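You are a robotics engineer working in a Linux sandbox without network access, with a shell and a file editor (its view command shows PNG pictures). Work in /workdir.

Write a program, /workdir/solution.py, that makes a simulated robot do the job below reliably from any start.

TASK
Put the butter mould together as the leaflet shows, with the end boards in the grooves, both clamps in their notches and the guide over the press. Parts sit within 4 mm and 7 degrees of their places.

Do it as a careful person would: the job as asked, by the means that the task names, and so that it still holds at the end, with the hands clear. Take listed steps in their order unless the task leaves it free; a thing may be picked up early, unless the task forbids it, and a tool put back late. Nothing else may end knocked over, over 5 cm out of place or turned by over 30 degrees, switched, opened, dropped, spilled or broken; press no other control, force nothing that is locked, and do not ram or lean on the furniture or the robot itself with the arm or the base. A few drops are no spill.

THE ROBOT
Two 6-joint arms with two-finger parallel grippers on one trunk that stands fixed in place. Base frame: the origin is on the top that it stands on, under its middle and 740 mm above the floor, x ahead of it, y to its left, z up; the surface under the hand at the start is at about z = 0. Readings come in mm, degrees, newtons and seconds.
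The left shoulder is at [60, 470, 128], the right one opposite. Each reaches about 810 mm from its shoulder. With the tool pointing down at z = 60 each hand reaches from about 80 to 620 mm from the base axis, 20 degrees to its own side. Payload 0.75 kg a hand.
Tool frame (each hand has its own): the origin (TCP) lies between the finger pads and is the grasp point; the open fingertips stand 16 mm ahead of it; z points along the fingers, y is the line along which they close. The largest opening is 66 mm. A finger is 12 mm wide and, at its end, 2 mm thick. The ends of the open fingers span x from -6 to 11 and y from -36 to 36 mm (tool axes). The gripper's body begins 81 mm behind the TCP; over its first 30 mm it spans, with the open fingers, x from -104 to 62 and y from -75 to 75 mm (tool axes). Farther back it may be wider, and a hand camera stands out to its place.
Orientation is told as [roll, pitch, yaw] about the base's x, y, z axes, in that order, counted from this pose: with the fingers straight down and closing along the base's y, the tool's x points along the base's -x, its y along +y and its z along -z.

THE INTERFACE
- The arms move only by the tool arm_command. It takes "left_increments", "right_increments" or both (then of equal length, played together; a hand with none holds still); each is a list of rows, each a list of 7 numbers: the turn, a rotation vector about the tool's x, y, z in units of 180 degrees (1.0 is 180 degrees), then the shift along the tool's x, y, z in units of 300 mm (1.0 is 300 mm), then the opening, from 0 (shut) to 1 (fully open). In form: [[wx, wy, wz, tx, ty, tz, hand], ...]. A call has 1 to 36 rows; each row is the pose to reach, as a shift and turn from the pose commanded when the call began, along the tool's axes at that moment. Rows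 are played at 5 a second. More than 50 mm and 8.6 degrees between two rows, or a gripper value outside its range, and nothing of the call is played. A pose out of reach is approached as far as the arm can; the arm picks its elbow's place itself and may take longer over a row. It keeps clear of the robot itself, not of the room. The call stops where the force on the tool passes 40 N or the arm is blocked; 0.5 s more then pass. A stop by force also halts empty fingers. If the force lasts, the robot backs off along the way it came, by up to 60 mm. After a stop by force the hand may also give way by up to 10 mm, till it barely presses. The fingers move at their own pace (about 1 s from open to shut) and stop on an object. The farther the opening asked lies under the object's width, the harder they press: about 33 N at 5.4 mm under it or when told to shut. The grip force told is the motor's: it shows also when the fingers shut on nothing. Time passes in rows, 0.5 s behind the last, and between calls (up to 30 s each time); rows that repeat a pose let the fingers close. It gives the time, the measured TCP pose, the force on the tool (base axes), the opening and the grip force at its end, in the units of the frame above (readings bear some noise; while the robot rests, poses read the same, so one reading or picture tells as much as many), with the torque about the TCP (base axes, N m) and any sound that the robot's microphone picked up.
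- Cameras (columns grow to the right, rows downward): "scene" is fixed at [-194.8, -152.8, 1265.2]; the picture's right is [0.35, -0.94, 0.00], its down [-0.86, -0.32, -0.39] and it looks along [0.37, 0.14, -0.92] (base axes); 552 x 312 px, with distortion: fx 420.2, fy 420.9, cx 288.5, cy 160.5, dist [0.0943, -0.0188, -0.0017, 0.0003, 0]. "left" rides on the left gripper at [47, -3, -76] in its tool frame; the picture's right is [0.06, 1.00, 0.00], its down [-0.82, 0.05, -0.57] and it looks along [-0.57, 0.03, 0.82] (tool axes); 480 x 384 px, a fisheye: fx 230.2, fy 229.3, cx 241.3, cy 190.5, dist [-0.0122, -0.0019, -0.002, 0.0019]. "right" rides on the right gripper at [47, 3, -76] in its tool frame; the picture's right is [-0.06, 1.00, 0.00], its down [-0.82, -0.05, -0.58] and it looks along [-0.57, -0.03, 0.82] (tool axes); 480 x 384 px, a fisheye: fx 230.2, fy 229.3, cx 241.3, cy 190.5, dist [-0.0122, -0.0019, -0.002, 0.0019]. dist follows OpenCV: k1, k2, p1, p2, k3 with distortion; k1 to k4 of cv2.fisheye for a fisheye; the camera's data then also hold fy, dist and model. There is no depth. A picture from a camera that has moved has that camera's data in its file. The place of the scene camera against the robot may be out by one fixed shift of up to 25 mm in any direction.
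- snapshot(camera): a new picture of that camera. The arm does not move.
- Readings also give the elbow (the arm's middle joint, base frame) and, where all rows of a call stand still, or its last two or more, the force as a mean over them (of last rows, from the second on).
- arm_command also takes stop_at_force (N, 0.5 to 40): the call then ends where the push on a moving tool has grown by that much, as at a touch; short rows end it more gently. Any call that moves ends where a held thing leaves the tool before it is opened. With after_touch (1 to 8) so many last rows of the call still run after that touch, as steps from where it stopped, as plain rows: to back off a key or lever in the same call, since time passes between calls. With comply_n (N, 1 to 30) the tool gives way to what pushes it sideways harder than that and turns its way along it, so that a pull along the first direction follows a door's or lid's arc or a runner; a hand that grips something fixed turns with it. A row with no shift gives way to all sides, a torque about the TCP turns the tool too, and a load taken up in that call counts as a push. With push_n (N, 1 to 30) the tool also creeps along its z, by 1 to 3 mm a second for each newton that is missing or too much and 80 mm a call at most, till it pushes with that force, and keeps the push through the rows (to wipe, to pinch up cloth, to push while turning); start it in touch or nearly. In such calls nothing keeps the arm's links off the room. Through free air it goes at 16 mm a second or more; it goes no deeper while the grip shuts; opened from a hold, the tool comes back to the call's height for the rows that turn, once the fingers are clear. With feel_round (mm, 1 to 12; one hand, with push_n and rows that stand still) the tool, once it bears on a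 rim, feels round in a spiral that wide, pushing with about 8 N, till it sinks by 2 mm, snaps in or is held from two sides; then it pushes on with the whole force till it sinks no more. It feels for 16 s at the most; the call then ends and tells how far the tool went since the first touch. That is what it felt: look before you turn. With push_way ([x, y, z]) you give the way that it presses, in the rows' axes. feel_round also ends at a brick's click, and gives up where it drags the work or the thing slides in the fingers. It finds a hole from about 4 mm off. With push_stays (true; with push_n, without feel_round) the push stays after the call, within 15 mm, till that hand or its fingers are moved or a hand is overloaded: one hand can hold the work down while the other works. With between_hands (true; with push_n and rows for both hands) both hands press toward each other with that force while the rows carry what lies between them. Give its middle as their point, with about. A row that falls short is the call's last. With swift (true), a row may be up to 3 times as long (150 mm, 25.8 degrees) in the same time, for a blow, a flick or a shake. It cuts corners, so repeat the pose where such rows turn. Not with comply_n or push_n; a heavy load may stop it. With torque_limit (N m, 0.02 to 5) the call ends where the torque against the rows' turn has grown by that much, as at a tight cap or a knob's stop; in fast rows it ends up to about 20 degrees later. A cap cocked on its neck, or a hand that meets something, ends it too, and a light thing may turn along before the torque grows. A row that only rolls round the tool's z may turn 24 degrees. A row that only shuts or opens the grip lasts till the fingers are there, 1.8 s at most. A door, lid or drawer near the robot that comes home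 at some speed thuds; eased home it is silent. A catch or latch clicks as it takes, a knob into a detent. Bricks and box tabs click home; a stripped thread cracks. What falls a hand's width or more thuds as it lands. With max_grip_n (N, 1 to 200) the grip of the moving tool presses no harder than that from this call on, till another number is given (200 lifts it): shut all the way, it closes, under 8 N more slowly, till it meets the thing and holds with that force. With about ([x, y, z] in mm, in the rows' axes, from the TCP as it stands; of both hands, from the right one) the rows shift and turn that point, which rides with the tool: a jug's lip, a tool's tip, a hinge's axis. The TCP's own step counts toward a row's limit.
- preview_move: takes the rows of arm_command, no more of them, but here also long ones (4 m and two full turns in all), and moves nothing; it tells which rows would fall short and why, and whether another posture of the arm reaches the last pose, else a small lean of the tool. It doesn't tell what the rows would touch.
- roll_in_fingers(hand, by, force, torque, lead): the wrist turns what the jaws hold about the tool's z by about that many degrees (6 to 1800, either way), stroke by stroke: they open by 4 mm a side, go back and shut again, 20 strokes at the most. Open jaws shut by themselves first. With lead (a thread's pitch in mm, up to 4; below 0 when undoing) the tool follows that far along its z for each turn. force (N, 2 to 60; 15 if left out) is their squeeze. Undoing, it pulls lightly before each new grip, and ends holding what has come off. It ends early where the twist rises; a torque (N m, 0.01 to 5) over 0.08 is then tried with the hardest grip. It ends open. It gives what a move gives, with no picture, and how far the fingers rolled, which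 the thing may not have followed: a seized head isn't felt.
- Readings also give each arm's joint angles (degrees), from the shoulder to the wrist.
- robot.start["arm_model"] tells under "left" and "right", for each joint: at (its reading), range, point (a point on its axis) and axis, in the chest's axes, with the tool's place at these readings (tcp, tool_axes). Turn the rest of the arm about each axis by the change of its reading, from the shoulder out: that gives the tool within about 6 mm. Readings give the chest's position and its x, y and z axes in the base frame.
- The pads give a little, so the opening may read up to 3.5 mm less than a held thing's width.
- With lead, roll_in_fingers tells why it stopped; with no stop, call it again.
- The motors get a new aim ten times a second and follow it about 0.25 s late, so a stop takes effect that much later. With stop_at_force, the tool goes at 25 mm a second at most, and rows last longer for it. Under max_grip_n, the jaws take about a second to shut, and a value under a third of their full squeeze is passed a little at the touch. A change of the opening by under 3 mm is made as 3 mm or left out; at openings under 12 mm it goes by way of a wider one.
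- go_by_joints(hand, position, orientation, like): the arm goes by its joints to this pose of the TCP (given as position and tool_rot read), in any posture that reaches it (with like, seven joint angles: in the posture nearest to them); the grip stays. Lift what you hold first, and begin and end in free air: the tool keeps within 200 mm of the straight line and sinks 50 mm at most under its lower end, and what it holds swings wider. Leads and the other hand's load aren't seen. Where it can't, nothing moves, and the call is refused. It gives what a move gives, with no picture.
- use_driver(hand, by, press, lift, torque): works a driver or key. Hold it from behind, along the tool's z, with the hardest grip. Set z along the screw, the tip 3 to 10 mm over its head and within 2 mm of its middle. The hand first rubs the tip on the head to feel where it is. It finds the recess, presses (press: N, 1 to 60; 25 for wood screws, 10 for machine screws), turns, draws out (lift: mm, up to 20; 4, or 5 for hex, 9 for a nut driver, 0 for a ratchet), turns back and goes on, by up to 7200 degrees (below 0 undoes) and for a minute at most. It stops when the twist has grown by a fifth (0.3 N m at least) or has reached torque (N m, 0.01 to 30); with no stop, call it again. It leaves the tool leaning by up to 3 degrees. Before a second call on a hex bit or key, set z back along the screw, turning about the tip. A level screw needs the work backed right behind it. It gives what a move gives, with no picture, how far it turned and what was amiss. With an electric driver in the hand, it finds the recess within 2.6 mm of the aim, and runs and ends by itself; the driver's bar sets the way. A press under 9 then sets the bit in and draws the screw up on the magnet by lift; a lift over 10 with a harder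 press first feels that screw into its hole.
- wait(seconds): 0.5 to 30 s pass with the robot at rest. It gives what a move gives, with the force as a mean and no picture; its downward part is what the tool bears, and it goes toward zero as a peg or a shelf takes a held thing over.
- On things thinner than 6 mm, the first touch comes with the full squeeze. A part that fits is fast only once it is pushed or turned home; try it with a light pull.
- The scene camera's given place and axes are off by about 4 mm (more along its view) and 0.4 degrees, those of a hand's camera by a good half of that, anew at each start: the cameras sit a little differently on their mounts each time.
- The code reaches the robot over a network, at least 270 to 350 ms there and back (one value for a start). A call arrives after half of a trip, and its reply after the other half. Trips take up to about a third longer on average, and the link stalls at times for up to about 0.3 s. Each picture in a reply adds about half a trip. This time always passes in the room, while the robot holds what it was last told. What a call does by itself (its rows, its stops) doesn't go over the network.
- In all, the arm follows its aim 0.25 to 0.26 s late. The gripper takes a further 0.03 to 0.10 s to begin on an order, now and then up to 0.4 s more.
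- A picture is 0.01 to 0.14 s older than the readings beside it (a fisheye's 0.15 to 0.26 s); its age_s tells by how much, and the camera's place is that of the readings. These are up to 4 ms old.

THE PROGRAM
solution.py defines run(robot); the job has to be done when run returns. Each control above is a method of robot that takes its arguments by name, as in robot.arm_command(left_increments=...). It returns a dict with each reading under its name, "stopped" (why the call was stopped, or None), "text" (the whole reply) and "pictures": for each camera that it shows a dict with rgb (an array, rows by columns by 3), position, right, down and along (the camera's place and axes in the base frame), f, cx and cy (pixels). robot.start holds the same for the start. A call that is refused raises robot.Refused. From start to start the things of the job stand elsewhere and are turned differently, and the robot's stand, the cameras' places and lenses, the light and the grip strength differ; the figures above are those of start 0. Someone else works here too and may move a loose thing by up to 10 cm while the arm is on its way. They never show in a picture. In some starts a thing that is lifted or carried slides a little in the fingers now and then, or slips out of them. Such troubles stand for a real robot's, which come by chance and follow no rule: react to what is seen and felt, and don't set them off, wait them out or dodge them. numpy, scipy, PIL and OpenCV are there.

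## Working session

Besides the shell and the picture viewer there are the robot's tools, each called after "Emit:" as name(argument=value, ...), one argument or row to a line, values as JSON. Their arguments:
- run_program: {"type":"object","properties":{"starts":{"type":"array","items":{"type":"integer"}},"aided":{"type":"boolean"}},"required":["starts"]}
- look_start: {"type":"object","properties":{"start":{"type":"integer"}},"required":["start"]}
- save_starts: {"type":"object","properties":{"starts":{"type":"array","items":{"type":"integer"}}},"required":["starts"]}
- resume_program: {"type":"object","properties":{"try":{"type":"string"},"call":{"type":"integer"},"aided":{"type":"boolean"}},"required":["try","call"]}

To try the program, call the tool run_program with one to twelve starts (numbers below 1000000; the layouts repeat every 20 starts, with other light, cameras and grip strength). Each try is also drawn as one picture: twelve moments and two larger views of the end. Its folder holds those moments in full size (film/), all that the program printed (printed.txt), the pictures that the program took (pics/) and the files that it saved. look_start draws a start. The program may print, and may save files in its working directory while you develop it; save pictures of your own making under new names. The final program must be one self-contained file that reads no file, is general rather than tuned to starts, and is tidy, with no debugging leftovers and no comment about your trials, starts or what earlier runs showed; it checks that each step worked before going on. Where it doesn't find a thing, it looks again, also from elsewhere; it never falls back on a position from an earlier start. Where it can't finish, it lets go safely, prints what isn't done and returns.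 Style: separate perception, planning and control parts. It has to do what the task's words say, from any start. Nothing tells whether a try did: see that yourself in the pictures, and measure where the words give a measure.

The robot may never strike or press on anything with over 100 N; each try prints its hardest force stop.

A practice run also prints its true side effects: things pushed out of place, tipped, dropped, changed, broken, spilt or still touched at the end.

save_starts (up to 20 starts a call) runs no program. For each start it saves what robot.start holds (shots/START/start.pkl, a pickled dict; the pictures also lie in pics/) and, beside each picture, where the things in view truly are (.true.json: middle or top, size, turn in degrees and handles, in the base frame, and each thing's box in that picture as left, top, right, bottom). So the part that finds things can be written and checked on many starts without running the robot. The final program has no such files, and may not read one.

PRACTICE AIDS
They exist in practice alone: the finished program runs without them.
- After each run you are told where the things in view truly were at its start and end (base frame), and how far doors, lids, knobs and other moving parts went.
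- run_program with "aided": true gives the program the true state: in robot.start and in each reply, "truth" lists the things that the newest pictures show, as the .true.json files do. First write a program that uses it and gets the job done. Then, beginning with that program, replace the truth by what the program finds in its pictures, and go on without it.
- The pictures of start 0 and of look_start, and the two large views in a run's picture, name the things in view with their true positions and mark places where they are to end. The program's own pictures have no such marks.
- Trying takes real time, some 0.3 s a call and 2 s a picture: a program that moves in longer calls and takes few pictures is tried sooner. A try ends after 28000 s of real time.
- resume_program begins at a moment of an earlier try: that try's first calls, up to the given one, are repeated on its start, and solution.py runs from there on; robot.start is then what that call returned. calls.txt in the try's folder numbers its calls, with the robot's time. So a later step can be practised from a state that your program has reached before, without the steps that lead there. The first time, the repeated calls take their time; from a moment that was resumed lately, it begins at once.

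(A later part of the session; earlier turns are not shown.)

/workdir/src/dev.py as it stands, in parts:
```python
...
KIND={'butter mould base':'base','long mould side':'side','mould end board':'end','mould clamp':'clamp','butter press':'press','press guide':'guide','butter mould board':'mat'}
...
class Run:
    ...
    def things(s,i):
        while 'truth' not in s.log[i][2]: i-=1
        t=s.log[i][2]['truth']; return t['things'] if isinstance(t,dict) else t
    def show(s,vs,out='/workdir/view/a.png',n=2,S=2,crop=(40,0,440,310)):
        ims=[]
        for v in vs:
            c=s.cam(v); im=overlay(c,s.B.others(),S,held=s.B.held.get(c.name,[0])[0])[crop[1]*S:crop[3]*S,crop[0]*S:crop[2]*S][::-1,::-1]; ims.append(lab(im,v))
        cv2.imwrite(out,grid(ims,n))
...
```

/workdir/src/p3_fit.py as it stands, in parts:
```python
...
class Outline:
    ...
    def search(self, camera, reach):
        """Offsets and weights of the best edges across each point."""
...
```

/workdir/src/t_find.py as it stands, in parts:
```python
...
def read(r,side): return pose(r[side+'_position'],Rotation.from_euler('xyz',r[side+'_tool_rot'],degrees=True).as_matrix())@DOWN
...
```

```bash
cd /workdir; for s in 30 35 31 36; do echo "#### $s"; grep -E "^==|pass_gate|push_home|Setback|from its seat" runs/010_start$s/printed.txt | grep -v "== take" | cut -c1-130 | head -70; done
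```

```text
#### 30
== move_base []
== slide_base []
== fit_part ['side']
   -- pass_gate (9.0,) True off [-0.3  0.   0.7] ends [-0.3  0.4  0.7] [-0.3 -0.3  0.7]
   -- push_home () True off [-0.2  0.8 -0.5] ends [-0.2  1.1 -0.6] [-0.2  0.6 -0.5]
side 1: 0.7 mm and 0.3 degrees from its seat
== fit_part ['side']
   -- pass_gate (9.0,) True off [0.2 0.3 0.2] ends [0.2 0.2 0.2] [0.2 0.3 0.2]
   -- push_home () True off [ 1.1 -0.6 -0.9] ends [ 1.1 -0.7 -2.1] [ 1.1 -0.6  0.3]
side 2: 1.0 mm and 0.4 degrees from its seat
== fit_part ['end']
   -- pass_gate (65.0,) True off [-1.  -0.2 53.9] ends [-1.  -0.1 54. ] [-1.  -0.4 53.8]
   -- pass_gate (45.0,) True off [-1.  -0.2 35.1] ends [-1.  -0.1 35.1] [-1.  -0.4 35.1]
   -- push_home () True off [ 1.7 -1.3  0.1] ends [ 1.7 -0.6 -0. ] [ 1.7 -2.   0.3]
end 1: 0.5 mm and 0.4 degrees from its seat
== fit_part ['end']
   -- pass_gate (65.0,) True off [-0.3  0.1 53.2] ends [-0.3  0.1 53.1] [-0.3  0.1 53.2]
   -- pass_gate (45.0,) True off [-2.4  0.7 37. ] ends [-2.4  0.9 37.3] [-2.4  0.6 36.6]
   -- push_home () True off [-4.4  1.8  1.1] ends [-4.4  1.6  1.9] [-4.5  2.   0.2]
end 2: 1.6 mm and 0.3 degrees from its seat
== fit_part ['clamp']
== find_again ['base']
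== find_again ['base']
== find_again ['base']
Setback: the mould can't be seen well enough
== put_down []
== fit_part ['clamp']
== find_again ['base']
== find_again ['base']
== find_again ['base']
Setback: the mould can't be seen well enough
== put_down []
== fit_part ['clamp']
== find_again ['base']
== find_again ['base']
== find_again ['base']
Setback: the mould can't be seen well enough
== put_down []
== fit_part ['clamp']
== find_again ['base']
== find_again ['base']
== find_again ['base']
Setback: the mould can't be seen well enough
== put_down []
== fit_part ['clamp']
== find_again ['base']
== find_again ['base']
== find_again ['base']
Setback: the mould can't be seen well enough
== put_down []
== fit_part ['clamp']
== find_again ['base']
== find_again ['base']
== find_again ['base']
Setback: the mould can't be seen well enough
== put_down []
== fit_part ['clamp']
== find_again ['base']
== find_again ['base']
== find_again ['base']
Setback: the mould can't be seen well enough
== put_down []
== fit_part ['clamp']
== find_again ['base']
== find_again ['base']
== find_again ['base']
Setback: the mould can't be seen well enough
== put_down []
#### 35
== move_base []
== slide_base []
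== fit_part ['side']
   -- pass_gate (9.0,) True off [ 0.  -0.2  0.3] ends [ 0.  -0.3  0.2] [ 0.  -0.2  0.4]
   -- push_home () True off [-0.1  0.3 -0.6] ends [-0.1  0.1 -0.4] [-0.1  0.4 -0.8]
side 1: 0.3 mm and 0.2 degrees from its seat
== fit_part ['side']
   -- pass_gate (9.0,) True off [0.8 0.6 0.8] ends [0.8 0.3 0.7] [0.8 0.9 0.9]
   -- push_home () True off [ 1.1  0.1 -0.2] ends [ 1.1 -0.1 -0.5] [1.1 0.2 0.1]
side 2: 0.5 mm and 0.2 degrees from its seat
== fit_part ['end']
   -- pass_gate (65.0,) True off [ 0.9  0.9 56.1] ends [ 0.9  0.9 55.9] [ 0.9  0.9 56.2]
   -- pass_gate (45.0,) True off [-0.8  0.5 32. ] ends [-0.8  0.5 32.4] [-0.8  0.5 31.6]
   -- push_home () True off [ 2.8 -0.2  1.5] ends [ 2.8 -0.1  1.5] [ 2.8 -0.3  1.6]
end 1: 0.8 mm and 0.6 degrees from its seat
== fit_part ['end']
== find_again ['base']
== find_again ['base']
== find_again ['base']
Setback: the mould can't be seen well enough
== put_down []
== fit_part ['end']
== find_again ['base']
   -- pass_gate (65.0,) True off [ 0.6 -0.1 54.1] ends [ 0.6 -0.1 54. ] [ 0.6 -0.1 54.1]
   -- pass_gate (45.0,) True off [ 0.6 -0.2 34.5] ends [ 0.6 -0.2 34.5] [ 0.6 -0.3 34.5]
   -- push_home () True off [2.3 1.4 2. ] ends [2.3 1.8 2.2] [2.3 1.1 1.9]
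end 2: 0.6 mm and 0.4 degrees from its seat
== fit_part ['clamp']
   -- pass_gate (28.0,) True off [ 0.5 -1.4 18.3] ends [ 0.5 -1.4 18. ] [ 0.5 -1.4 18.6]
   -- pass_gate (8.0,) False off [ 2.  -0.4  5.8] ends [ 2.  -0.3  5.1] [ 2.  -0.4  6.6]
   -- pass_gate (28.0,) True off [-0.  -0.3 13.6] ends [-0.  -0.1 14. ] [-0.  -0.6 13.2]
   -- pass_gate (8.0,) True off [-0.4 -0.8  1. ] ends [-0.4 -0.7  0.5] [-0.4 -1.   1.5]
   -- push_home () True off [-1.9 -0.3 -1.1] ends [-1.9 -0.1 -1.4] [-1.9 -0.5 -0.8]
clamp 1: 2.6 mm and 0.7 degrees from its seat
== fit_part ['clamp']
== find_again ['base']
Setback: the base can't be found
== put_down []
== fit_part ['clamp']
== find_again ['base']
Setback: the right arm was stopped: stopped in row 19 (right hand): the held thing left the tool; the commanded pose is now the me
== fit_part ['clamp']
== find_again ['clamp 2']
== find_again ['base']
Setback: the base can't be found
== put_down []
== fit_part ['clamp']
== find_again ['base']
Setback: the base can't be found
== put_down []
== fit_part ['clamp']
== find_again ['base']
Setback: the base can't be found
== put_down []
== fit_part ['clamp']
== find_again ['base']
Setback: the base can't be found
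== put_down []
== fit_part ['clamp']
== find_again ['base']
Setback: the base can't be found
== put_down []
#### 31
== move_base []
== set_aside ['clamp 1']
== put_down []
== move_base []
== set_aside ['guide']
== put_down []
== move_base []
== slide_base []
== fit_part ['side']
   -- pass_gate (9.0,) True off [ 0.3  0.7 -0.1] ends [ 0.3  0.9 -0.4] [0.3 0.6 0.3]
   -- push_home () True off [ 0.7  1.2 -0.5] ends [ 0.7  1.3 -0.8] [ 0.7  1.  -0.2]
side 1: 0.8 mm and 0.3 degrees from its seat
== fit_part ['side']
   -- pass_gate (9.0,) True off [-0.1  0.2 -1.1] ends [-0.1  0.2 -0.9] [-0.1  0.2 -1.4]
   -- push_home () True off [ 0.6 -0.5 -1.2] ends [ 0.6 -0.8 -3.2] [ 0.6 -0.3  0.8]
side 2: 0.9 mm and 0.4 degrees from its seat
== fit_part ['end']
   -- pass_gate (65.0,) True off [ 1.8  0.2 57.8] ends [ 1.8  0.4 57.3] [ 1.8 -0.  58.2]
   -- pass_gate (45.0,) True off [-0.5  0.  33.8] ends [-0.5 -0.1 33.8] [-0.5  0.2 33.8]
   -- push_home () True off [-0.1 -1.  -0.4] ends [-0.1 -0.8 -0.6] [-0.1 -1.3 -0.2]
end 1: 1.0 mm and 0.3 degrees from its seat
== fit_part ['end']
   -- pass_gate (65.0,) True off [ 0.9  0.7 55.2] ends [ 0.9  0.7 54.9] [ 0.9  0.8 55.4]
   -- pass_gate (45.0,) True off [-0.3  0.  35. ] ends [-0.3 -0.2 35. ] [-0.3  0.2 35. ]
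   -- push_home () True off [-0.7 -0.6 -0. ] ends [-0.7 -0.8 -0.3] [-0.7 -0.4  0.2]
end 2: 1.1 mm and 0.9 degrees from its seat
== fit_part ['clamp']
   -- pass_gate (28.0,) True off [ 0.9 -0.4 17.1] ends [ 0.9 -0.8 16.9] [ 0.9  0.1 17.3]
   -- pass_gate (8.0,) True off [ 0.1 -1.6 -1.5] ends [ 0.1 -1.6 -1.5] [ 0.1 -1.6 -1.5]
   -- push_home () True off [ 0.2  0.  -1. ] ends [ 0.2  0.6 -0.6] [ 0.2 -0.5 -1.4]
clamp 1: 0.8 mm and 0.4 degrees from its seat
== fit_part ['clamp']
   -- pass_gate (28.0,) True off [-0.3 -0.6 17.5] ends [-0.3 -0.4 17.6] [-0.3 -0.8 17.3]
   -- pass_gate (8.0,) True off [ 0.5 -0.1 -0.6] ends [ 0.5  0.1 -0.6] [ 0.5 -0.2 -0.6]
   -- push_home () True off [-0.8 -0.5 -0.5] ends [-0.8 -0.2 -1.2] [-0.8 -0.8  0.3]
clamp 2: 1.3 mm and 0.3 degrees from its seat
== fit_part ['press']
   -- pass_gate (65.0,) True off [-0.  -0.4 46.9] ends [-0.  -0.7 46.7] [-0.  -0.1 47.2]
   -- push_home () True off [-0.1  1.5  1.1] ends [-0.   1.8  1.1] [-0.1  1.2  1.1]
press: 1.7 mm and 0.3 degrees from its seat
== fit_part ['guide']
   -- pass_gate (35.0,) True off [ 0.2 -0.1 23.2] ends [ 0.2  0.1 23.2] [ 0.2 -0.3 23.2]
   -- pass_gate (12.0,) True off [-0.5  0.3  1.2] ends [-0.5  0.3  1.2] [-0.5  0.4  1.2]
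   -- push_home () True off [-0.7 -0.3  0.3] ends [-0.7 -0.5 -0.4] [-0.7 -0.2  1. ]
guide: 0.7 mm and 0.1 degrees from its seat
#### 36
== move_base []
== slide_base []
== fit_part ['side']
   -- pass_gate (9.0,) True off [0.5 0.4 0.4] ends [0.5 0.3 0.2] [0.5 0.4 0.7]
   -- push_home () True off [ 0.3  0.8 -0.2] ends [ 0.3  0.8 -0.9] [0.3 0.9 0.4]
side 1: 0.3 mm and 0.1 degrees from its seat
== fit_part ['side']
   -- pass_gate (9.0,) True off [ 0.5 -0.4  1. ] ends [ 0.5 -0.2  1.1] [ 0.5 -0.6  0.8]
   -- push_home () True off [ 0.5 -0.7  0.4] ends [ 0.5 -0.5  0.3] [ 0.5 -0.8  0.5]
side 2: 0.4 mm and 0.1 degrees from its seat
== fit_part ['end']
   -- pass_gate (65.0,) True off [ 1.6  1.4 55.4] ends [ 1.6  1.5 55.2] [ 1.6  1.3 55.6]
   -- pass_gate (45.0,) True off [ 0.5  1.6 35.7] ends [ 0.5  1.4 35.7] [ 0.5  1.7 35.7]
   -- push_home () True off [ 1.1 -0.4 -0.2] ends [ 1.1 -0.5 -0.6] [ 1.1 -0.3  0.1]
end 1: 0.5 mm and 0.1 degrees from its seat
== fit_part ['end']
   -- pass_gate (65.0,) True off [ 2.   0.8 49.9] ends [ 2.   0.5 49.9] [ 2.   1.1 49.9]
   -- pass_gate (45.0,) True off [ 1.4  0.4 26.6] ends [ 1.4  0.2 26.5] [ 1.4  0.5 26.8]
   -- push_home () True off [-1.3 -0.4  0.8] ends [-1.3 -0.3  1.7] [-1.3 -0.5 -0.2]
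end 2: 1.0 mm and 0.3 degrees from its seat
== fit_part ['clamp']
   -- pass_gate (28.0,) True off [-1.1  0.1 19.2] ends [-1.1 -0.1 19.3] [-1.1  0.4 19.1]
   -- pass_gate (8.0,) False off [-2.   1.5  6.6] ends [-2.   1.6  7.7] [-2.   1.3  5.5]
   -- pass_gate (28.0,) True off [-0.8  1.7 18.6] ends [-0.8  1.8 18.8] [-0.8  1.5 18.5]
   -- pass_gate (8.0,) False off [-3.1  3.1  6.6] ends [-3.1  3.2  7.7] [-3.1  2.9  5.4]
   -- pass_gate (28.0,) True off [-1.3  0.2 18. ] ends [-1.3  0.1 18. ] [-1.3  0.3 18.1]
   -- pass_gate (8.0,) False off [-1.9  1.5  6.7] ends [-1.9  1.6  7.6] [-1.9  1.5  5.8]
   -- pass_gate (28.0,) True off [ 1.2  1.2 11.9] ends [ 1.2  1.1 11.2] [ 1.2  1.4 12.6]
   -- pass_gate (8.0,) False off [-1.6  2.7  6.1] ends [-1.6  2.6  7. ] [-1.6  2.8  5.1]
   -- pass_gate (28.0,) True off [-0.   1.6 17.1] ends [-0.   1.8 17.1] [-0.   1.5 17.2]
   -- pass_gate (8.0,) False off [-1.6  0.2  3.5] ends [-1.6  0.3  3.9] [-1.6  0.1  3. ]
Setback: the clamp 2 doesn't go in
== put_down []
== fit_part ['clamp']
   -- pass_gate (28.0,) True off [-1.1  0.9 20.4] ends [-1.1  0.6 20.8] [-1.1  1.2 20. ]
   -- pass_gate (8.0,) False off [-2.8  2.9  6.7] ends [-2.8  2.9  7.8] [-2.8  3.   5.5]
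   -- pass_gate (28.0,) True off [-1.   0.1 19.3] ends [-1.  -0.  19.4] [-1.   0.2 19.2]
   -- pass_gate (8.0,) False off [-1.6  1.4  7. ] ends [-1.6  1.5  7.5] [-1.6  1.4  6.5]
   -- pass_gate (28.0,) True off [-0.9 -0.8 17.4] ends [-0.9 -0.9 17.5] [-0.9 -0.6 17.3]
   -- pass_gate (8.0,) False off [-2.   1.4  6.6] ends [-2.   1.3  7.5] [-2.   1.4  5.7]
   -- pass_gate (28.0,) True off [-0.9 -0.3 16.6] ends [-0.9 -0.6 16.2] [-0.9 -0.  17. ]
   -- pass_gate (8.0,) False off [-1.7  2.   5.7] ends [-1.7  1.7  6.8] [-1.8  2.3  4.7]
   -- pass_gate (28.0,) True off [-2.   0.9 20.1] ends [-2.   0.9 20.7] [-2.   1.  19.5]
   -- pass_gate (8.0,) False off [-1.5  1.4  5.9] ends [-1.5  1.4  6.8] [-1.6  1.3  5. ]
Setback: the clamp 2 doesn't go in
== put_down []
== fit_part ['clamp']
   -- pass_gate (28.0,) True off [-0.1 -0.4 19.4] ends [-0.1 -0.3 19.5] [-0.1 -0.5 19.3]
   -- pass_gate (8.0,) False off [-2.7  2.3  6.6] ends [-2.7  2.5  7.8] [-2.7  2.1  5.5]
   -- pass_gate (28.0,) True off [-1.2 -0.7 19. ] ends [-1.2 -0.9 19.4] [-1.2 -0.5 18.5]
   -- pass_gate (8.0,) False off [-2.   1.6  5.4] ends [-2.   1.2  6.3] [-2.   2.   4.5]
   -- pass_gate (28.0,) True off [-0.8  0.5 18.5] ends [-0.8  0.4 18.5] [-0.8  0.6 18.5]
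   -- pass_gate (8.0,) False off [-1.9  2.1  5.2] ends [-1.9  2.2  6.1] [-1.9  2.   4.3]
   -- pass_gate (28.0,) True off [-1.1  0.  15.8] ends [-1.1  0.1 15.8] [-1.1 -0.  15.8]
   -- pass_gate (8.0,) False off [-1.2  1.6  5.2] ends [-1.2  1.4  6. ] [-1.2  1.8  4.5]
   -- pass_gate (28.0,) True off [-0.9  1.2 20.4] ends [-0.9  0.7 20.5] [-0.9  1.6 20.4]
   -- pass_gate (8.0,) True off [-0.7 -0.9  2.1] ends [-0.7 -1.   2.2] [-0.7 -0.7  2. ]
   -- push_home () True off [-1.3  1.5  2.2] ends [-1.3  1.8  2.5] [-1.3  1.2  2. ]
clamp 2: 2.9 mm and 0.7 degrees from its seat
== fit_part ['clamp']
== set_aside ['clamp 1']
== hand_over ['clamp 1']
== put_down []
== fit_part ['clamp']
   -- pass_gate (28.0,) True off [-0.2  0.9 17.5] ends [-0.2  0.7 17.3] [-0.2  1.  17.6]
   -- pass_gate (8.0,) True off [-0.9  0.6 -0. ] ends [-0.9  0.4  0.3] [-0.9  0.7 -0.4]
   -- push_home () True off [-0.7 -0.6  0.3] ends [-0.7 -0.9 -1.2] [-0.7 -0.3  1.8]
clamp 1: 0.9 mm and 0.5 degrees from its seat
== fit_part ['press']
   -- pass_gate (65.0,) True off [-1.  -0.5 49. ] ends [-1.  -0.6 48.9] [-1.  -0.4 49.1]
```

```bash
cd /workdir; cut -c1-250 runs/010_start30/printed.txt | awk '/side 2: 1.0 mm/,/== find_again/' | head -90
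```

```text
side 2: 1.0 mm and 0.4 degrees from its seat
== fit_part ['end']
    #77 l n31 at[316.8 450.4 235.6] miss[-3.2  0.4 -2.4][-1.4 -1.5  0.1] F[ 5.1 -0.8  2.8] w65.6
    #78 r n19 at[ 221.  -190.6  125.8] miss[-0.1  0.7 -1. ][-0.7 -0.6  0.1] F[1.  1.6 4.6] w66.0
  #79 v21 t189 r 0.4s d[2.2 0.3 1.4]   |end 1 <7:0.95 4:0.95> [ 0.4 -0.4  0.2] 0.6/0
== take ['end 1']
    #80 r n3 at[ 220.6 -190.8  105.4] miss[-0.4  0.3  0.7][-0.1 -0.2 -0. ] F[0.8 1.5 4.6] w50.0
  #81 v22 t192 r 1.2s d[ 0.3 -0.1  0. ] CLAMP2  |end 1 <8:0.94 5:0.94> [ 0.5 -0.6  0.1] 0.6/0
    #82 r n6 at[ 222.  -191.    73.3] miss[1.1 0.2 0.4][ 0.3 -0.  -0.2] F[0.3 1.9 3.6] w50.0
    #83 opening 0 -> 8.8 f32.8 at[ 222.8 -192.1   71.4]
    #84 r n6 at[ 221.5 -193.8  101.5] miss[-1.4 -1.7 -1.9][-0.1  0.2  0.4] F[-0.2  1.2 -7.4] w8.8
  #85 v23 t200 r 0.4s d[ 0.2 -0.2 -0.1]   |end 1 <3:0.92 3:0.93> [ 0.2 -1.5  0.4] 0.5/0 hold [-6.8  0.2 59.5] [-0.2 -6.   0.1]
    #86 r n27 at[199.2 -27.3 181.5] miss[ 0.6  1.7 -1.3][-0.3  0.1  0. ] F[0.4 2.1 3.8] w8.8
  #87 v24 t207 r 0.9s d[-1.1  1.5 -1.7]   |base <22:0.89 20:0.89> [-0.3  0.  -0.4] 0.9/1 |end 1 <5:0.98 3:0.97> [-1.1 -0.5  1. ] 0.6/1 hold [-6.7  0.2 59.3] [-0.4 -5.9  0.2]
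    #88 r n4 at[198.5 -28.3 166.9] miss[-0.3  0.3 -1.1][-0.1 -0.   0.1] F[ 4.7 13.9  2. ] w8.8
  #89 v25 t210 r 0.9s d[0.1 1.4 0.1]   |base <23:0.89 21:0.89> [-0.3 -0.1 -0.3] 0.8/1 |end 1 <6:0.97 3:0.97> [-0.6 -1.1  1. ] 0.9/1 hold [-6.7  0.1 59.4] [-0.4 -5.9  0.1]
    #90 r n1 at[198.3 -29.3 165.7] miss[-0.5 -0.5  0.3][ 0.  -0.2  0.2] F[ 2.8 14.1  2.6] w8.8
  #91 v26 t213 r 0.6s d[0.  1.3 0.2]   |base <26:0.90 24:0.90> [-0.3 -0.3 -0.2] 0.8/1 |end 1 <6:0.97 3:0.97> [-0.9 -1.1  1. ] 1.0/1 hold [-6.7  0.1 59.4] [-0.4 -5.9  0.1]
    #92 r n1 at[199.2 -29.7 166. ] miss[ 0.4 -0.7  1.6][ 0.1 -0.  -0.1] F[ 0.   1.9 -2.4] w8.8
  #93 v27 t215 r 0.6s d[0.3 1.2 0.1]   |base <24:0.89 22:0.89> [-0.3 -0.2 -0.2] 0.8/1 |end 1 <6:0.98 4:0.98> [-0.7 -0.6  1.2] 0.8/1 hold [-6.7  0.1 59.4] [-0.4 -5.9  0.1]
   -- line_up (65.0,) None off [ 0.7 -0.8 73.6] ends [ 0.7 -0.7 73.5] [ 0.7 -0.9 73.8]
    #94 r n10T at[199.1 -29.8 146.4] miss[ 0.1 -0.9 -0.5][-0.1  0.  -0.2] F[-0.1 -2.1  1.7] w8.8
   -- pass_gate (65.0,) True off [-1.  -0.2 53.9] ends [-1.  -0.1 54. ] [-1.  -0.4 53.8]
  #95 v28 t219 r 0.8s d[ 0.2  1.2 -0. ]   |base <17:0.87 15:0.87> [-0.4 -0.4 -0.1] 0.8/1 |end 1 <6:0.97 4:0.97> [-0.9 -0.8  0.5] 0.8/1 hold [-6.7  0.1 59.4] [-0.3 -5.9  0.1]
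   -- line_up (45.0,) None off [ 0.7 -0.3 53.8] ends [ 0.7 -0.2 53.8] [ 0.7 -0.5 53.9]
    #96 r n10T at[199.2 -30.2 127.7] miss[-0.  -1.   0.6][-0.1 -0.1 -0.2] F[1.2 3.2 3.8] w8.8
   -- pass_gate (45.0,) True off [-1.  -0.2 35.1] ends [-1.  -0.1 35.1] [-1.  -0.4 35.1]
    #97 r n10T at[199.7 -29.6  93. ] miss[-0.1 -0.2  3.4][ 0.2 -0.1 -0.2] F[-2.6 -4.3  6.2] w8.8
  #98 v29 t227 r 1.2s d[1.  1.  0.2]   |base <-0:0.80 -3:0.80 -5:0.80> [-0.3 -0.6  0.1] 0.7/1 |end 1 <4:0.96 1:0.97> [-0.6 -1.7  0. ] 0.8/1 hold [-6.8  0.1 59.6] [-0.3 -6.   0.2]
   -- push_home () True off [ 1.7 -1.3  0.1] ends [ 1.7 -0.6 -0. ] [ 1.7 -2.   0.3]
    #100 opening 20 -> 19.7 f0.0 at[200.2 -30.   93. ]
    #101 r n7 at[200.8 -31.2 130.9] miss[ 0.6 -1.3 -4.1][-0.6 -0.  -0.2] F[ 0.6  2.1 -6. ] w19.7
    #102 r n2 at[199.9 -31.8 145.9] miss[-0.9 -0.6 -0. ][ 0.   0.1 -0. ] F[ 0.4  1.7 -4.4] w66.0
  #103 v30 t235 r 0.7s d[-0.   1.4  0.7]   |base <9:0.89 7:0.89> [-0.6 -0.6  0.2] 0.7/1
end 1: 0.5 mm and 0.4 degrees from its seat
== fit_part ['end']
    #104 r n23 at[ 230.9 -254.2  131.1] miss[1.7 2.1 4.7][ 1.1 -0.1  0.1] F[0.2 1.  3.9] w66.0
  #105 v31 t242 r 0.3s d[-2.5  0.6  1.1]   |end 2 <4:0.99 3:0.99> [ 0.8 -1.   0.2] 0.4/0
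== take ['end 2']
    #106 r n4 at[ 231.1 -256.9  103.9] miss[ 0.5 -0.3 -0.5][ 0.3 -0.2 -0.3] F[1.  1.1 4.5] w50.0
  #107 v32 t245 r 0.3s d[-0.8  1.8  0.2]   |end 2 <5:0.97 3:0.97> [ 1.1 -0.7  0.4] 0.5/0
    #108 r n6 at[ 231.9 -256.2   72.7] miss[ 0.9  0.2 -0.7][-0.5 -0.1 -0.3] F[1.5 1.1 4.1] w50.0
    #109 opening 0 -> 8.8 f32.7 at[ 231.4 -256.2   71.4]
    #110 r n6 at[ 229.1 -257.8  104.9] miss[-2.4 -1.5  1.5][-0.   0.1  0.3] F[ 0.1  0.6 -5.9] w8.8
  #111 v33 t252 r 0.3s d[-1.   1.8  0.4]   |end 2 <0:0.85 -1:0.85> [ 1.  -0.4  1. ] 1.0/1 hold [ 2.6 -0.2 59.8] [  -0.2  -12.2 -179.7]
    #112 r n33 at[317.1 -42.8 181.4] miss[-1.1  0.1 -3.7][-0.6  0.2  0.6] F[-1.5 -2.9  2.6] w8.8
  #113 v34 t261 r 0.9s d[ 0.5  0.9 -0.6]   |base <20:0.88 18:0.88> [-0.4  0.2 -0.3] 0.8/1 |end 2 <3:0.91 1:0.91> [-1.3 -0.3  0.7] 0.9/1 hold [ 2.5 -0.2 59.7] [  -0.2  -12.1 -179.7]
    #114 r n3 at[318.6 -40.9 172.4] miss[0.1 1.8 2.2][ 0.2 -0.2 -0. ] F[ 6.  11.2  2.5] w8.8
  #115 v35 t264 r 1.1s d[0.2 1.  0.3]   |base <20:0.87 18:0.87> [-0.6 -0.2 -0.3] 0.8/1 |end 2 <4:0.91 1:0.91> [-1.2 -0.1  0.5] 1.0/1 hold [ 2.4 -0.2 59.7] [  -0.2  -12.  -179.7]
    #116 r n2 at[318.  -41.8 169.9] miss[-0.4  1.1  2.2][ 0.1 -0.1 -0.1] F[ 6.6 11.1  2.5] w8.8
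    #117 r n2 at[317.6 -43.1 164.5] miss[-0.8 -0.1 -1.7][ 0.   0.  -0.3] F[ 7.6 12.5  1.7] w8.8
    #118 r n1 at[317.6 -43.2 164.7] miss[-0.8 -0.2 -0. ][ 0.  -0.1  0.1] F[ 2.8  6.5 -1.2] w8.8
    #119 r n1 at[317.7 -43.2 165. ] miss[-0.7 -0.2  0.8][ 0.  -0.1  0.2] F[ 0.6  2.9 -2.7] w8.8
  #120 v36 t271 r 0.9s d[0.2 1.2 0.2]   |base <20:0.87 18:0.87> [-0.6 -0.3 -0.3] 0.8/1 |end 2 <4:0.92 2:0.92> [-1.1 -0.3  0. ] 0.9/1 hold [ 2.5 -0.1 59.7] [  -0.2  -12.1 -179.8]
   -- line_up (65.0,) None off [-1.1 -0.4 71. ] ends [-1.1 -0.6 71.1] [-1.1 -0.2 71. ]
    #121 r n9T at[318.8 -42.7 147.4] miss[ 0.2  0.4 -1.3][-0.1  0.  -0.1] F[-1.3 -0.3  2.3] w8.8
   -- pass_gate (65.0,) True off [-0.3  0.1 53.2] ends [-0.3  0.1 53.1] [-0.3  0.1 53.2]
  #122 v37 t275 r 0.7s d[ 0.   1.4 -0.1]   |base <13:0.85 11:0.85> [-0.7 -0.4 -0.3] 0.8/1 |end 2 <3:0.86 0:0.86> [-1.2 -0.6  0.2] 0.8/1 hold [ 2.5 -0.1 59.5] [  -0.1  -12.1 -179.8]
    #123 r n1 at[319.  -43.1 144.4] miss[ 0.3  0.  -1.4][ 0.2 -0.  -0.1] F[1.3 2.  3.5] w8.8
  #124 v38 t277 r 1.0s d[0.4 1.4 0.1]   |base <15:0.85 12:0.85> [-0.8 -0.4 -0.3] 0.9/1 |end 2 <4:0.90 2:0.90> [-0.7 -1.   0.4] 0.8/1 hold [ 2.5 -0.1 59.6] [  -0.1  -12.2 -179.8]
    #125 r n1 at[318.8 -42.9 141.9] miss[ 0.2  0.2 -2.3][-0.1  0.1 -0. ] F[-1.9 -2.2  1.8] w8.8
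  #126 v39 t280 r 0.9s d[ 0.5  1.  -0.1]   |base <12:0.83 10:0.83> [-0.8 -0.5 -0.3] 0.9/1 |end 2 <2:0.84 0:0.84> [-0.9 -1.3  0.4] 0.8/1 hold [ 2.5 -0.1 59.8] [  -0.1  -12.4 -179.8]
    #127 r n2 at[319.1 -43.  141.4] miss[ 0.5  0.2 -3. ][-0.3  0.2  0.1] F[ 1.2  3.2 -3.5] w8.8
  #128 v40 t283 r 0.7s d[0.5 1.  0.3]   |base <14:0.84 11:0.84> [-0.8 -0.5 -0.2] 1.0/1 |end 2 <3:0.84 1:0.84> [-0.7 -0.6  0.3] 0.8/1 hold [ 2.5 -0.1 59.8] [  -0.1  -12.4 -179.8]
    #129 r n2 at[319.3 -43.5 143.5] miss[ 0.7 -0.3 -1.1][-0.1  0.2 -0.3] F[ 6.1 10.1 -0.2] w8.8
    #130 r n1 at[318.7 -43.8 143.6] miss[ 0.  -0.5 -1. ][-0.3  0.  -0.1] F[ 6.   8.  -1.4] w8.8
    #131 r n1 at[317.9 -43.2 144.9] miss[-0.7  0.1  0.3][-0.1 -0.   0.3] F[ 1.8  3.7 -4. ] w8.8
    #132 r n1 at[317.9 -43.1 145.3] miss[-0.8  0.2  0.7][-0.1 -0.   0.1] F[ 4.2  5.8 -1.8] w8.8
    #133 r n1 at[318.6 -43.5 145.7] miss[-0.  -0.3  1.2][ 0.1  0.1 -0. ] F[ 4.9  9.  -0.6] w8.8
   -- line_up (45.0,) None off [ 0.2 -0.1 51.2] ends [ 0.2 -0.1 51.2] [ 0.2 -0.1 51.1]
    #134 r n9T at[320.  -41.6 131.5] miss[1.1 1.8 2.4][ 0.5  0.1 -0.2] F[-0.1  1.2  4.1] w8.8
   -- pass_gate (45.0,) True off [-2.4  0.7 37. ] ends [-2.4  0.9 37.3] [-2.4  0.6 36.6]
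    #135 r n10T at[320.3 -42.   97.8] miss[0.9 1.6 6.2][ 0.7 -0.3  0. ] F[ 0.1  1.4 10.1] w8.8
  #136 v41 t296 r 1.7s d[0.4 1.4 0.3] SIDE1  |base <-7:0.71 -9:0.71 -11:0.72> [-0.8 -0.4 -0.1] 1.0/1 |end 2 <4:0.94 1:0.87> [-0.3 -0.7 -0.3] 1.2/1 hold [ 2.5 -0.1 60. ] [  -0.1  -12.4 -179.8]
    #137 r n12T at[320.7 -42.3  95.9] miss[1.3 1.9 4. ][ 0.6 -0.4  0.1] F[-5.7 -7.4  1.3] w8.8
    #138 r n3T at[321.  -42.7  95.3] miss[1.6 1.5 7.4][ 0.7 -0.4  0.1] F[ 0.5 -0.1 13.1] w8.8
  #139 v42 t303 r 1.9s d[0.3 1.5 0.3] BASE SIDE1 SIDE2 END1  |base <-36:0.50 -38:0.50 -39:0.53> [-0.8 -1.3 -0.1] 1.0/1 |end 2 <2:0.89 0:0.89> [-0.6 -1.   0.4] 1.5/1 hold [ 2.5 -0.2 59.7] [  -0.1  -12.  -179.9]
   -- push_home () True off [-4.4  1.8  1.1] ends [-4.4  1.6  1.9] [-4.5  2.   0.2]
    #141 opening 20 -> 19.7 f0.0 at[321.1 -42.4  95.4]
    #142 r n7 at[319.9 -42.7 136. ] miss[-1.2 -0.3 -1.4][0.1 0.1 0. ] F[ 0.1  1.3 -5.3] w19.7
    #143 r n2 at[320.4 -41.8 149.7] miss[ 0.5  0.8 -1.3][-0.2  0.2 -0.4] F[-0.2  1.2 -5. ] w65.6
  #144 v43 t312 r 1.3s d[0.6 1.3 0.6] BASE SIDE1 SIDE2 END1 END2  |base <-52:0.50 -52:0.52 -55:0.50> [-0.7 -1.3 -0.1] 0.9/1
end 2: 1.6 mm and 0.3 degrees from its seat
== fit_part ['clamp']
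    #145 r n20 at[ 439.2 -322.3  102.1] miss[3.7 1.4 4.5][ 1.  -0.2 -0. ] F[1.5 0.9 3.7] w65.6
  #146 v44 t322 r 0.2s d[ 0.4 -2.2 -1. ]   |clamp 2 <9:0.99 9:0.99> [ 1.4 -1.8 -1.2] 6.4/5
== take ['clamp 2']
    #147 r n4 at[ 430.6 -321.6   77. ] miss[-1.2  1.1 -0.5][ 0.2 -0.4 -0.1] F[-0.4 -0.2  1.8] w53.7
  #148 v45 t325 r 0.2s d[-0.8 -0.2 -1.1]   |clamp 2 <12:0.99 10:0.99> [ 1.6 -1.8 -0.9] 6.1/5
    #149 r n1 at[ 430.5 -322.    72.9] miss[-1.4  0.6 -0.7][-0.1  0.6 -0. ] F[-2.  -1.   2.4] w53.7
```

```bash
cd /workdir; export OMP_NUM_THREADS=1; cat > /tmp/s.py <<'EOF'
exec(open('/workdir/src/dev.py').read())
R=Run('010_start30')
R.show([36,40,41,42],S=2,crop=(60,0,420,300))
for v in (30,36,37,38,39,40,41,42,43):
    i=R.views[v][0]
    print(v,[(KIND[t['name']][0],t['centre'],t['yaw'],t['tilt']) for t in R.things(i) if KIND.get(t['name']) in('base','side','end')])
EOF
python3 /tmp/s.py
```

```text
30 [('b', [260.0, -19.0, 22.0], -8.0, 1), ('s', [265.0, 23.0, 62.0], 172.0, 1), ('e', [201.0, -9.0, 66.0], -8.0, 1), ('s', [254.0, -61.0, 62.0], -8.0, 1), ('e', [229.0, -244.0, 44.0], -92.0, 0)]
36 [('b', [260.0, -19.0, 22.0], -8.0, 1), ('s', [265.0, 23.0, 62.0], 172.0, 1), ('e', [201.0, -9.0, 66.0], -8.0, 1), ('s', [254.0, -61.0, 62.0], -8.0, 1), ('e', [318.0, -26.0, 138.0], 173.0, 1)]
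37 [('b', [260.0, -19.0, 22.0], -8.0, 1), ('s', [265.0, 24.0, 62.0], 172.0, 1), ('e', [201.0, -9.0, 66.0], -8.0, 1), ('s', [254.0, -61.0, 62.0], -8.0, 1), ('e', [319.0, -25.0, 120.0], 172.0, 1)]
38 [('b', [260.0, -19.0, 22.0], -8.0, 1), ('s', [265.0, 24.0, 62.0], 172.0, 1), ('e', [201.0, -9.0, 66.0], -8.0, 1), ('s', [254.0, -61.0, 62.0], -8.0, 1), ('e', [319.0, -25.0, 117.0], 172.0, 1)]
39 [('b', [260.0, -19.0, 22.0], -8.0, 1), ('s', [265.0, 24.0, 62.0], 172.0, 1), ('e', [201.0, -9.0, 66.0], -8.0, 1), ('s', [254.0, -61.0, 62.0], -8.0, 1), ('e', [319.0, -25.0, 114.0], 172.0, 1)]
40 [('b', [260.0, -19.0, 22.0], -8.0, 1), ('s', [265.0, 24.0, 62.0], 172.0, 1), ('e', [201.0, -9.0, 66.0], -8.0, 1), ('s', [254.0, -61.0, 62.0], -8.0, 1), ('e', [319.0, -26.0, 114.0], 172.0, 1)]
41 [('b', [260.0, -19.0, 22.0], -8.0, 1), ('s', [267.0, 32.0, 62.0], 172.0, 15), ('e', [201.0, -9.0, 66.0], -7.0, 1), ('s', [254.0, -61.0, 62.0], -8.0, 1), ('e', [320.0, -24.0, 71.0], 172.0, 1)]
42 [('b', [260.0, -18.0, 22.0], -8.0, 1), ('s', [267.0, 32.0, 62.0], 172.0, 16), ('e', [201.0, -9.0, 66.0], -7.0, 1), ('s', [254.0, -64.0, 62.0], -8.0, 6), ('e', [321.0, -24.0, 68.0], 173.0, 1)]
43 [('b', [260.0, -18.0, 22.0], -8.0, 1), ('s', [267.0, 32.0, 62.0], 172.0, 16), ('e', [201.0, -9.0, 66.0], -7.0, 1), ('s', [253.0, -68.0, 62.0], -8.0, 15), ('e', [320.0, -24.0, 69.0], 173.0, 2)]
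```

View /workdir/view/a.png

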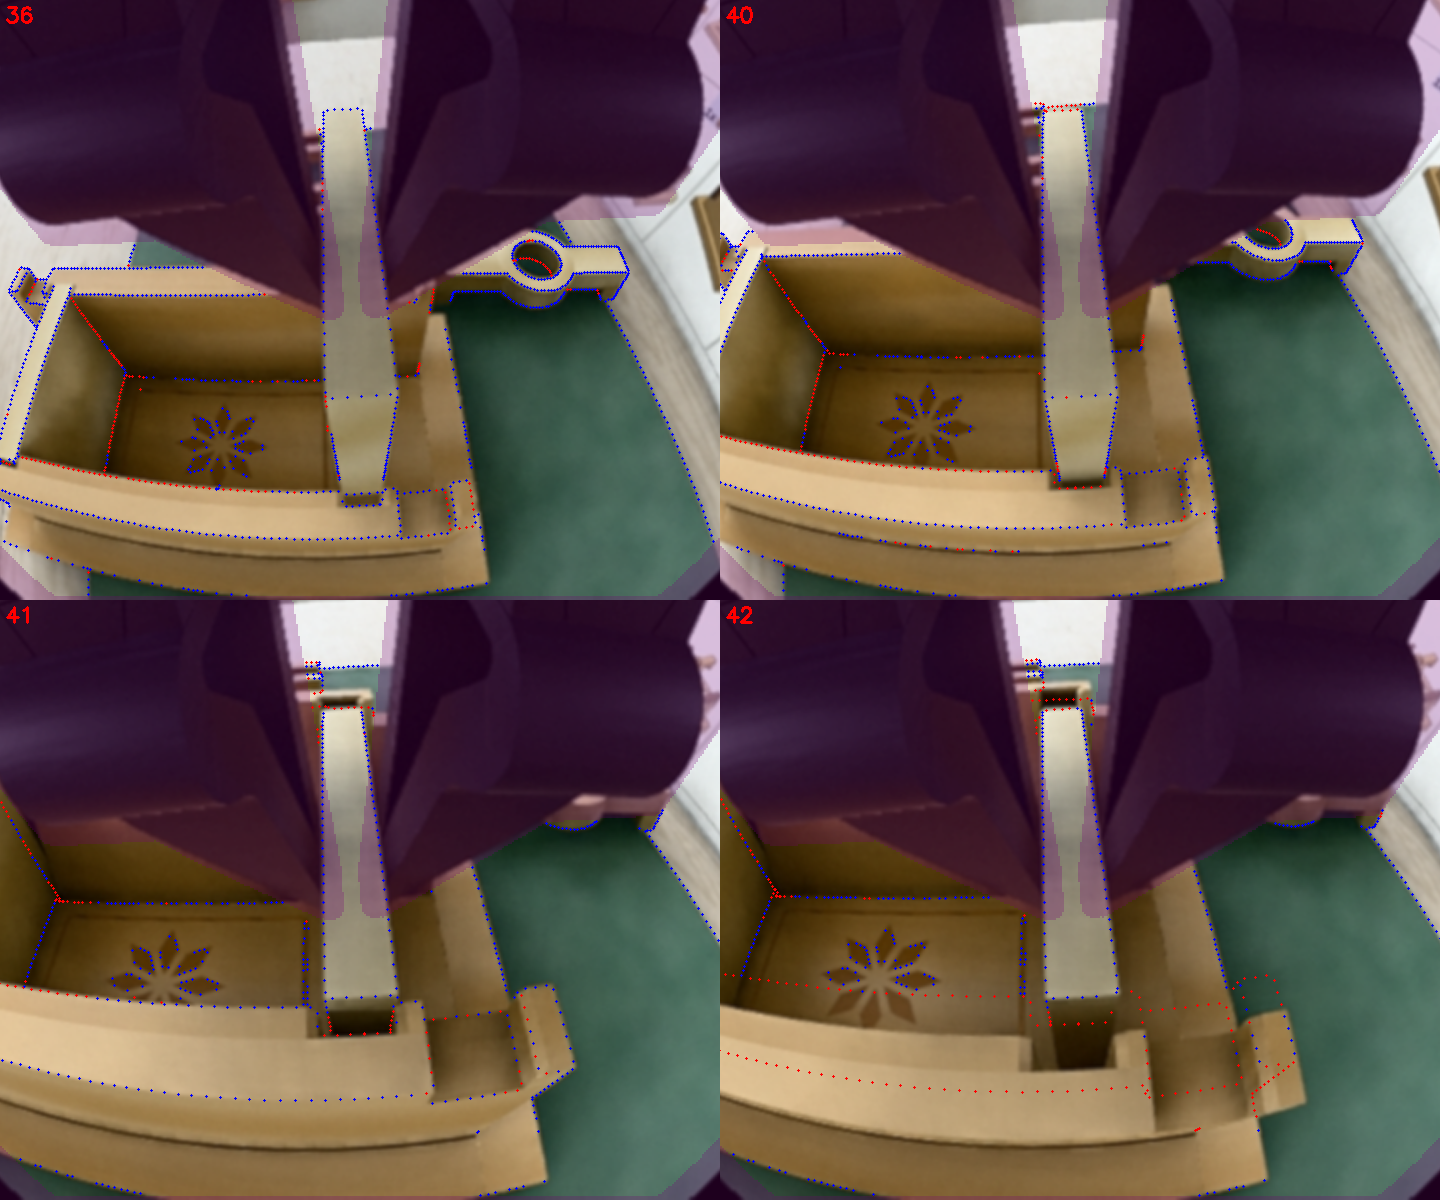

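```bash
cd /workdir; cat > src/slips.py <<'EOF'
import sys,re,glob
for f in sorted(sum([glob.glob(f'/workdir/runs/{a}*/printed.txt') for a in sys.argv[1:]],[])):
    out=[];last=None;held=0;t0=None;n=0
    for l in open(f):
        m=re.search(r' t(\d+) .*\|(\w+ ?\d?) <[^|]*hold \[(.*?)\] \[(.*?)\]',l)
        if 'opening 0 ->' in l and last is None: n+=1
        if re.search(r'opening [1-9]',l): last=None
        if 'left the tool' in l and l.startswith('Setback'): out.append(f'OUT({last and last[1]} after t{last and last[0]})'); last=None
        if m:
            t,name=int(m[1]),m[2]; p=[float(x) for x in m[3].split()]; r=[float(x) for x in m[4].split()]
            if last and last[1]==name:
                held+=t-last[0]
                if abs(p[2]-last[2][2])>2.5 or abs(r[1]-last[3][1])>3.2: out.append(f't{t} {name} dz{p[2]-last[2][2]:.0f} dx{p[0]-last[2][0]:.0f} dp{r[1]-last[3][1]:.0f}')
            last=(t,name,p,r)
    print(f.split('/')[-2],'grips',n,'held',held,out)
EOF
python3 src/slips.py 010;  cut -c1-220 runs/010_start35/printed.txt | grep -B14 -A22 "left the tool" | head -60
```

```text
010_start21 grips 5 held 434 ['t223 side 1 dz3 dx0 dp0', 't344 side 1 dz4 dx-2 dp2', 't346 side 1 dz1 dx1 dp-4', 't447 side 2 dz5 dx0 dp-0', 't567 side 2 dz-1 dx-1 dp3', 't601 side 2 dz-1 dx-0 dp4', 'OUT(side 2 after t615)']
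010_start30 grips 13 held 721 ['t827 clamp 2 dz-3 dx1 dp-2']
010_start31 grips 11 held 301 []
010_start35 grips 15 held 933 ['t129 side 2 dz6 dx0 dp0', 't180 end 1 dz6 dx-2 dp-5', 't204 end 1 dz0 dx-0 dp-10', 't316 end 2 dz10 dx2 dp0', 't419 end 2 dz3 dx1 dp-2', 't549 clamp 1 dz-7 dx0 dp1', 't577 clamp 1 dz-12 dx1 dp1', 't600 clamp 1 dz-1 dx-0 dp-4', 't604 clamp 1 dz1 dx0 dp-3', 't731 clamp 2 dz7 dx-0 dp-0', 'OUT(clamp 2 after t764)', 't1203 clamp 2 dz3 dx-0 dp-1']
010_start36 grips 12 held 1198 ['t695 clamp 2 dz-0 dx2 dp-8']
010_start39 grips 48 held 0 []
    #328 r n3 at[ 378.1 -249.8   96. ] miss[-0.1 -0.6 -2.7][-0.1  0.1  0.3] F[-6.4 -3.9 -1.4] w66.0
  #329 v100 t746 r 0.2s d[ 0.1 -0.2  0.8]   |clamp 2 <13:1.00 11:1.00> [ 0.9 -0.1 -0.9] 0.5/0
== take ['clamp 2']
    #330 r n3 at[ 378.4 -249.    77.1] miss[0.3 0.3 0.8][-0.1  0.3  0. ] F[0.  0.4 3.9] w54.0
  #331 v101 t748 r 0.2s d[ 0.2 -0.4  0.1]   |clamp 2 <13:1.00 11:1.00> [ 1.   0.1 -1.1] 0.7/0
    #332 r n4 at[ 377.8 -249.9   54.2] miss[-0.2 -0.5 -1.2][ 0.2 -0.1 -0.1] F[3.1 1.2 2.5] w54.0
    #333 opening 0 -> 13.0 f21.0 at[ 377.7 -250.    53.9]
    #334 r n6 at[ 376.6 -250.    86.7] miss[-1.1 -0.1  0.8][0.1 0.1 0.1] F[ 0.5  1.2 -6. ] w13.0
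  #335 v102 t755 r 0.2s d[-0.2 -0.3  0.6]   |clamp 2 <4:0.96 6:0.96> [ 0.8 -0.8 -1.2] 1.0/1 hold [-2.8 -0.1 47.5] [   0.2   11.8 -179.8]
    #336 r n31 at[189.1  11.6 171. ] miss[-0.7  2.4 -1.1][-0.3 -0.8  0.1] F[ 3.1 15.   3.7] w13.0
  #337 v103 t764 r 1.8s d[-1.  -1.   0.2] BASE SIDE1 SIDE2 END1 END2 CLAMP1  |base <-71:0.44 -66:0.46 -74:0.46> [-0.1  2.4  0.6] 1.8/1 |clamp 2 <1:0.77 -2:0.76> [-1.4  1.5 -0.4] 2.1/2 hold [-3.2 -0.  47.5] [   0.2   12. 
  #338 v104 t764 r 1.4s d[-0.   0.   0.3] BASE SIDE1 SIDE2 END1 END2 CLAMP1  |base <-70:0.44 -70:0.45 -76:0.45> [-0.1  2.4  0.6] 1.8/1 |clamp 2 <1:0.75 -2:0.75> [-1.4  1.5 -0.2] 2.1/2 hold [-3.2 -0.  47.6] [   0.3   12. 
== find_again ['base']
   TEXT time: 774.8 | left_position: [316.2, 439.9, 240.8] | left_tool_rot: [-5.9, 0.2, -2.9] | left_wrist_force: [0.1, 0.2, -0.1] | left_moment: [0.0, 0.1, -0.02] | left_grip_width: 66.0 | left_gripper_force: 0.1 | left
Setback: the right arm was stopped: stopped in row 19 (right hand): the held thing left the tool; the commanded pose is now the measured one
    #340 opening 0 -> 0.0 f14.7 at[ 352.  -179.2  249.6]
    #342 opening 11 -> 11.0 f0.0 at[ 351.8 -178.9  249.7]
    #343 r n7 at[ 352.9 -177.5  289.2] miss[ 1.1  1.3 -2.6][-0.4  0.2  0.2] F[-7.9 -7.1 -6.9] w11.0
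== fit_part ['clamp']
== find_again ['clamp 2']
    #344 r n19 at[ 316.4 -447.8  240.9] miss[-3.6  2.2  2.9][ 0.6 -1.1 -0.2] F[6.  0.5 3.6] w66.0
    #346 r n18 at[ 346.9 -163.7   94.5] miss[ 1.4 -1.  -4.4][-0.8  0.4  0.1] F[0.3 0.9 3.5] w66.0
  #347 v105 t792 r 1.0s d[-0.4 -2.6 -0. ] SIDE2 CLAMP1  |clamp 2 <12:1.00 10:1.00> [ 0.5  0.2 -0.6] 0.0/0
== take ['clamp 2']
    #348 r n3 at[ 347.8 -164.2   75.7] miss[ 1.4 -1.7 -0.7][-0.3  0.1  0.1] F[0.3 0.  4. ] w54.0
  #349 v106 t796 r 0.3s d[-0.6 -0.8  0.2]   |clamp 2 <13:1.00 10:1.00> [ 0.6  0.1 -0.6] 0.1/0
    #350 r n1 at[ 346.4 -162.8   72.3] miss[-0.  -0.2 -0.1][-0.1 -0.  -0.5] F[1.8 1.1 3.3] w54.0
    #351 r n3 at[ 346.2 -162.2   56.3] miss[-0.2  0.4  0.6][ 0.1  0.1 -0.1] F[0.1 0.5 3.9] w54.0
    #352 opening 0 -> 13.0 f21.2 at[ 345.8 -162.4   55.5]
    #353 r n6 at[ 344.8 -163.7   85.6] miss[-1.  -1.3 -1.9][-0.2  0.1 -0. ] F[ 1.4  0.9 -6.2] w13.0
  #354 v107 t804 r 1.0s d[-0.6 -0.7  0.1] SIDE2  |clamp 2 <8:0.97 6:0.96> [ 0.   0.1 -0.7] 0.7/0 hold [ 0.3  0.2 45.5] [-0.   5.7  0.2]
    #355 r n21 at[192.2   8.6 171.5] miss[1.3 1.8 0.2][-0.1 -0.1  0.7] F[ 3.2 11.6  2.7] w13.0
  #356 v108 t811 r 1.3s d[-1.6 -0.8  0.6] BASE SIDE1 SIDE2 END1 END2 CLAMP1  |base <-65:0.37 -80:0.36 -82:0.36> [-0.6  1.   1.3] 1.3/1 |clamp 2 <-0:0.78 -2:0.78> [-1.6  0.6 -0.3] 1.6/2 hold [ 0.3  0.1 45.3] [0.  5.9 0. ]
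  #357 v109 t811 r 1.6s d[-0.1 -0.1  0. ] BASE SIDE1 SIDE2 END1 END2 CLAMP1  |base <-65:0.36 -83:0.37 -85:0.38> [-0.6  1.   1.2] 1.3/1 |clamp 2 <2:0.78 -0:0.78> [-1.6  0.5 -0.2] 1.6/2 hold [ 0.3  0.1 45.3] [ 0.1  5.9 -0.
== find_again ['base']
    #358 r n35 at[ 316.5 -447.5  240.4] miss[-3.5  2.5  2.4][ 0.6 -1.3 -0.5] F[5.1 0.6 4. ] w13.0
    #360 l n19 at[244.2  55.1 229.3] miss[-4.8 -2.7 -3.5][ 0.8 -0.5 -0.3] F[-0.8  4.  -0.1] w66.0
```

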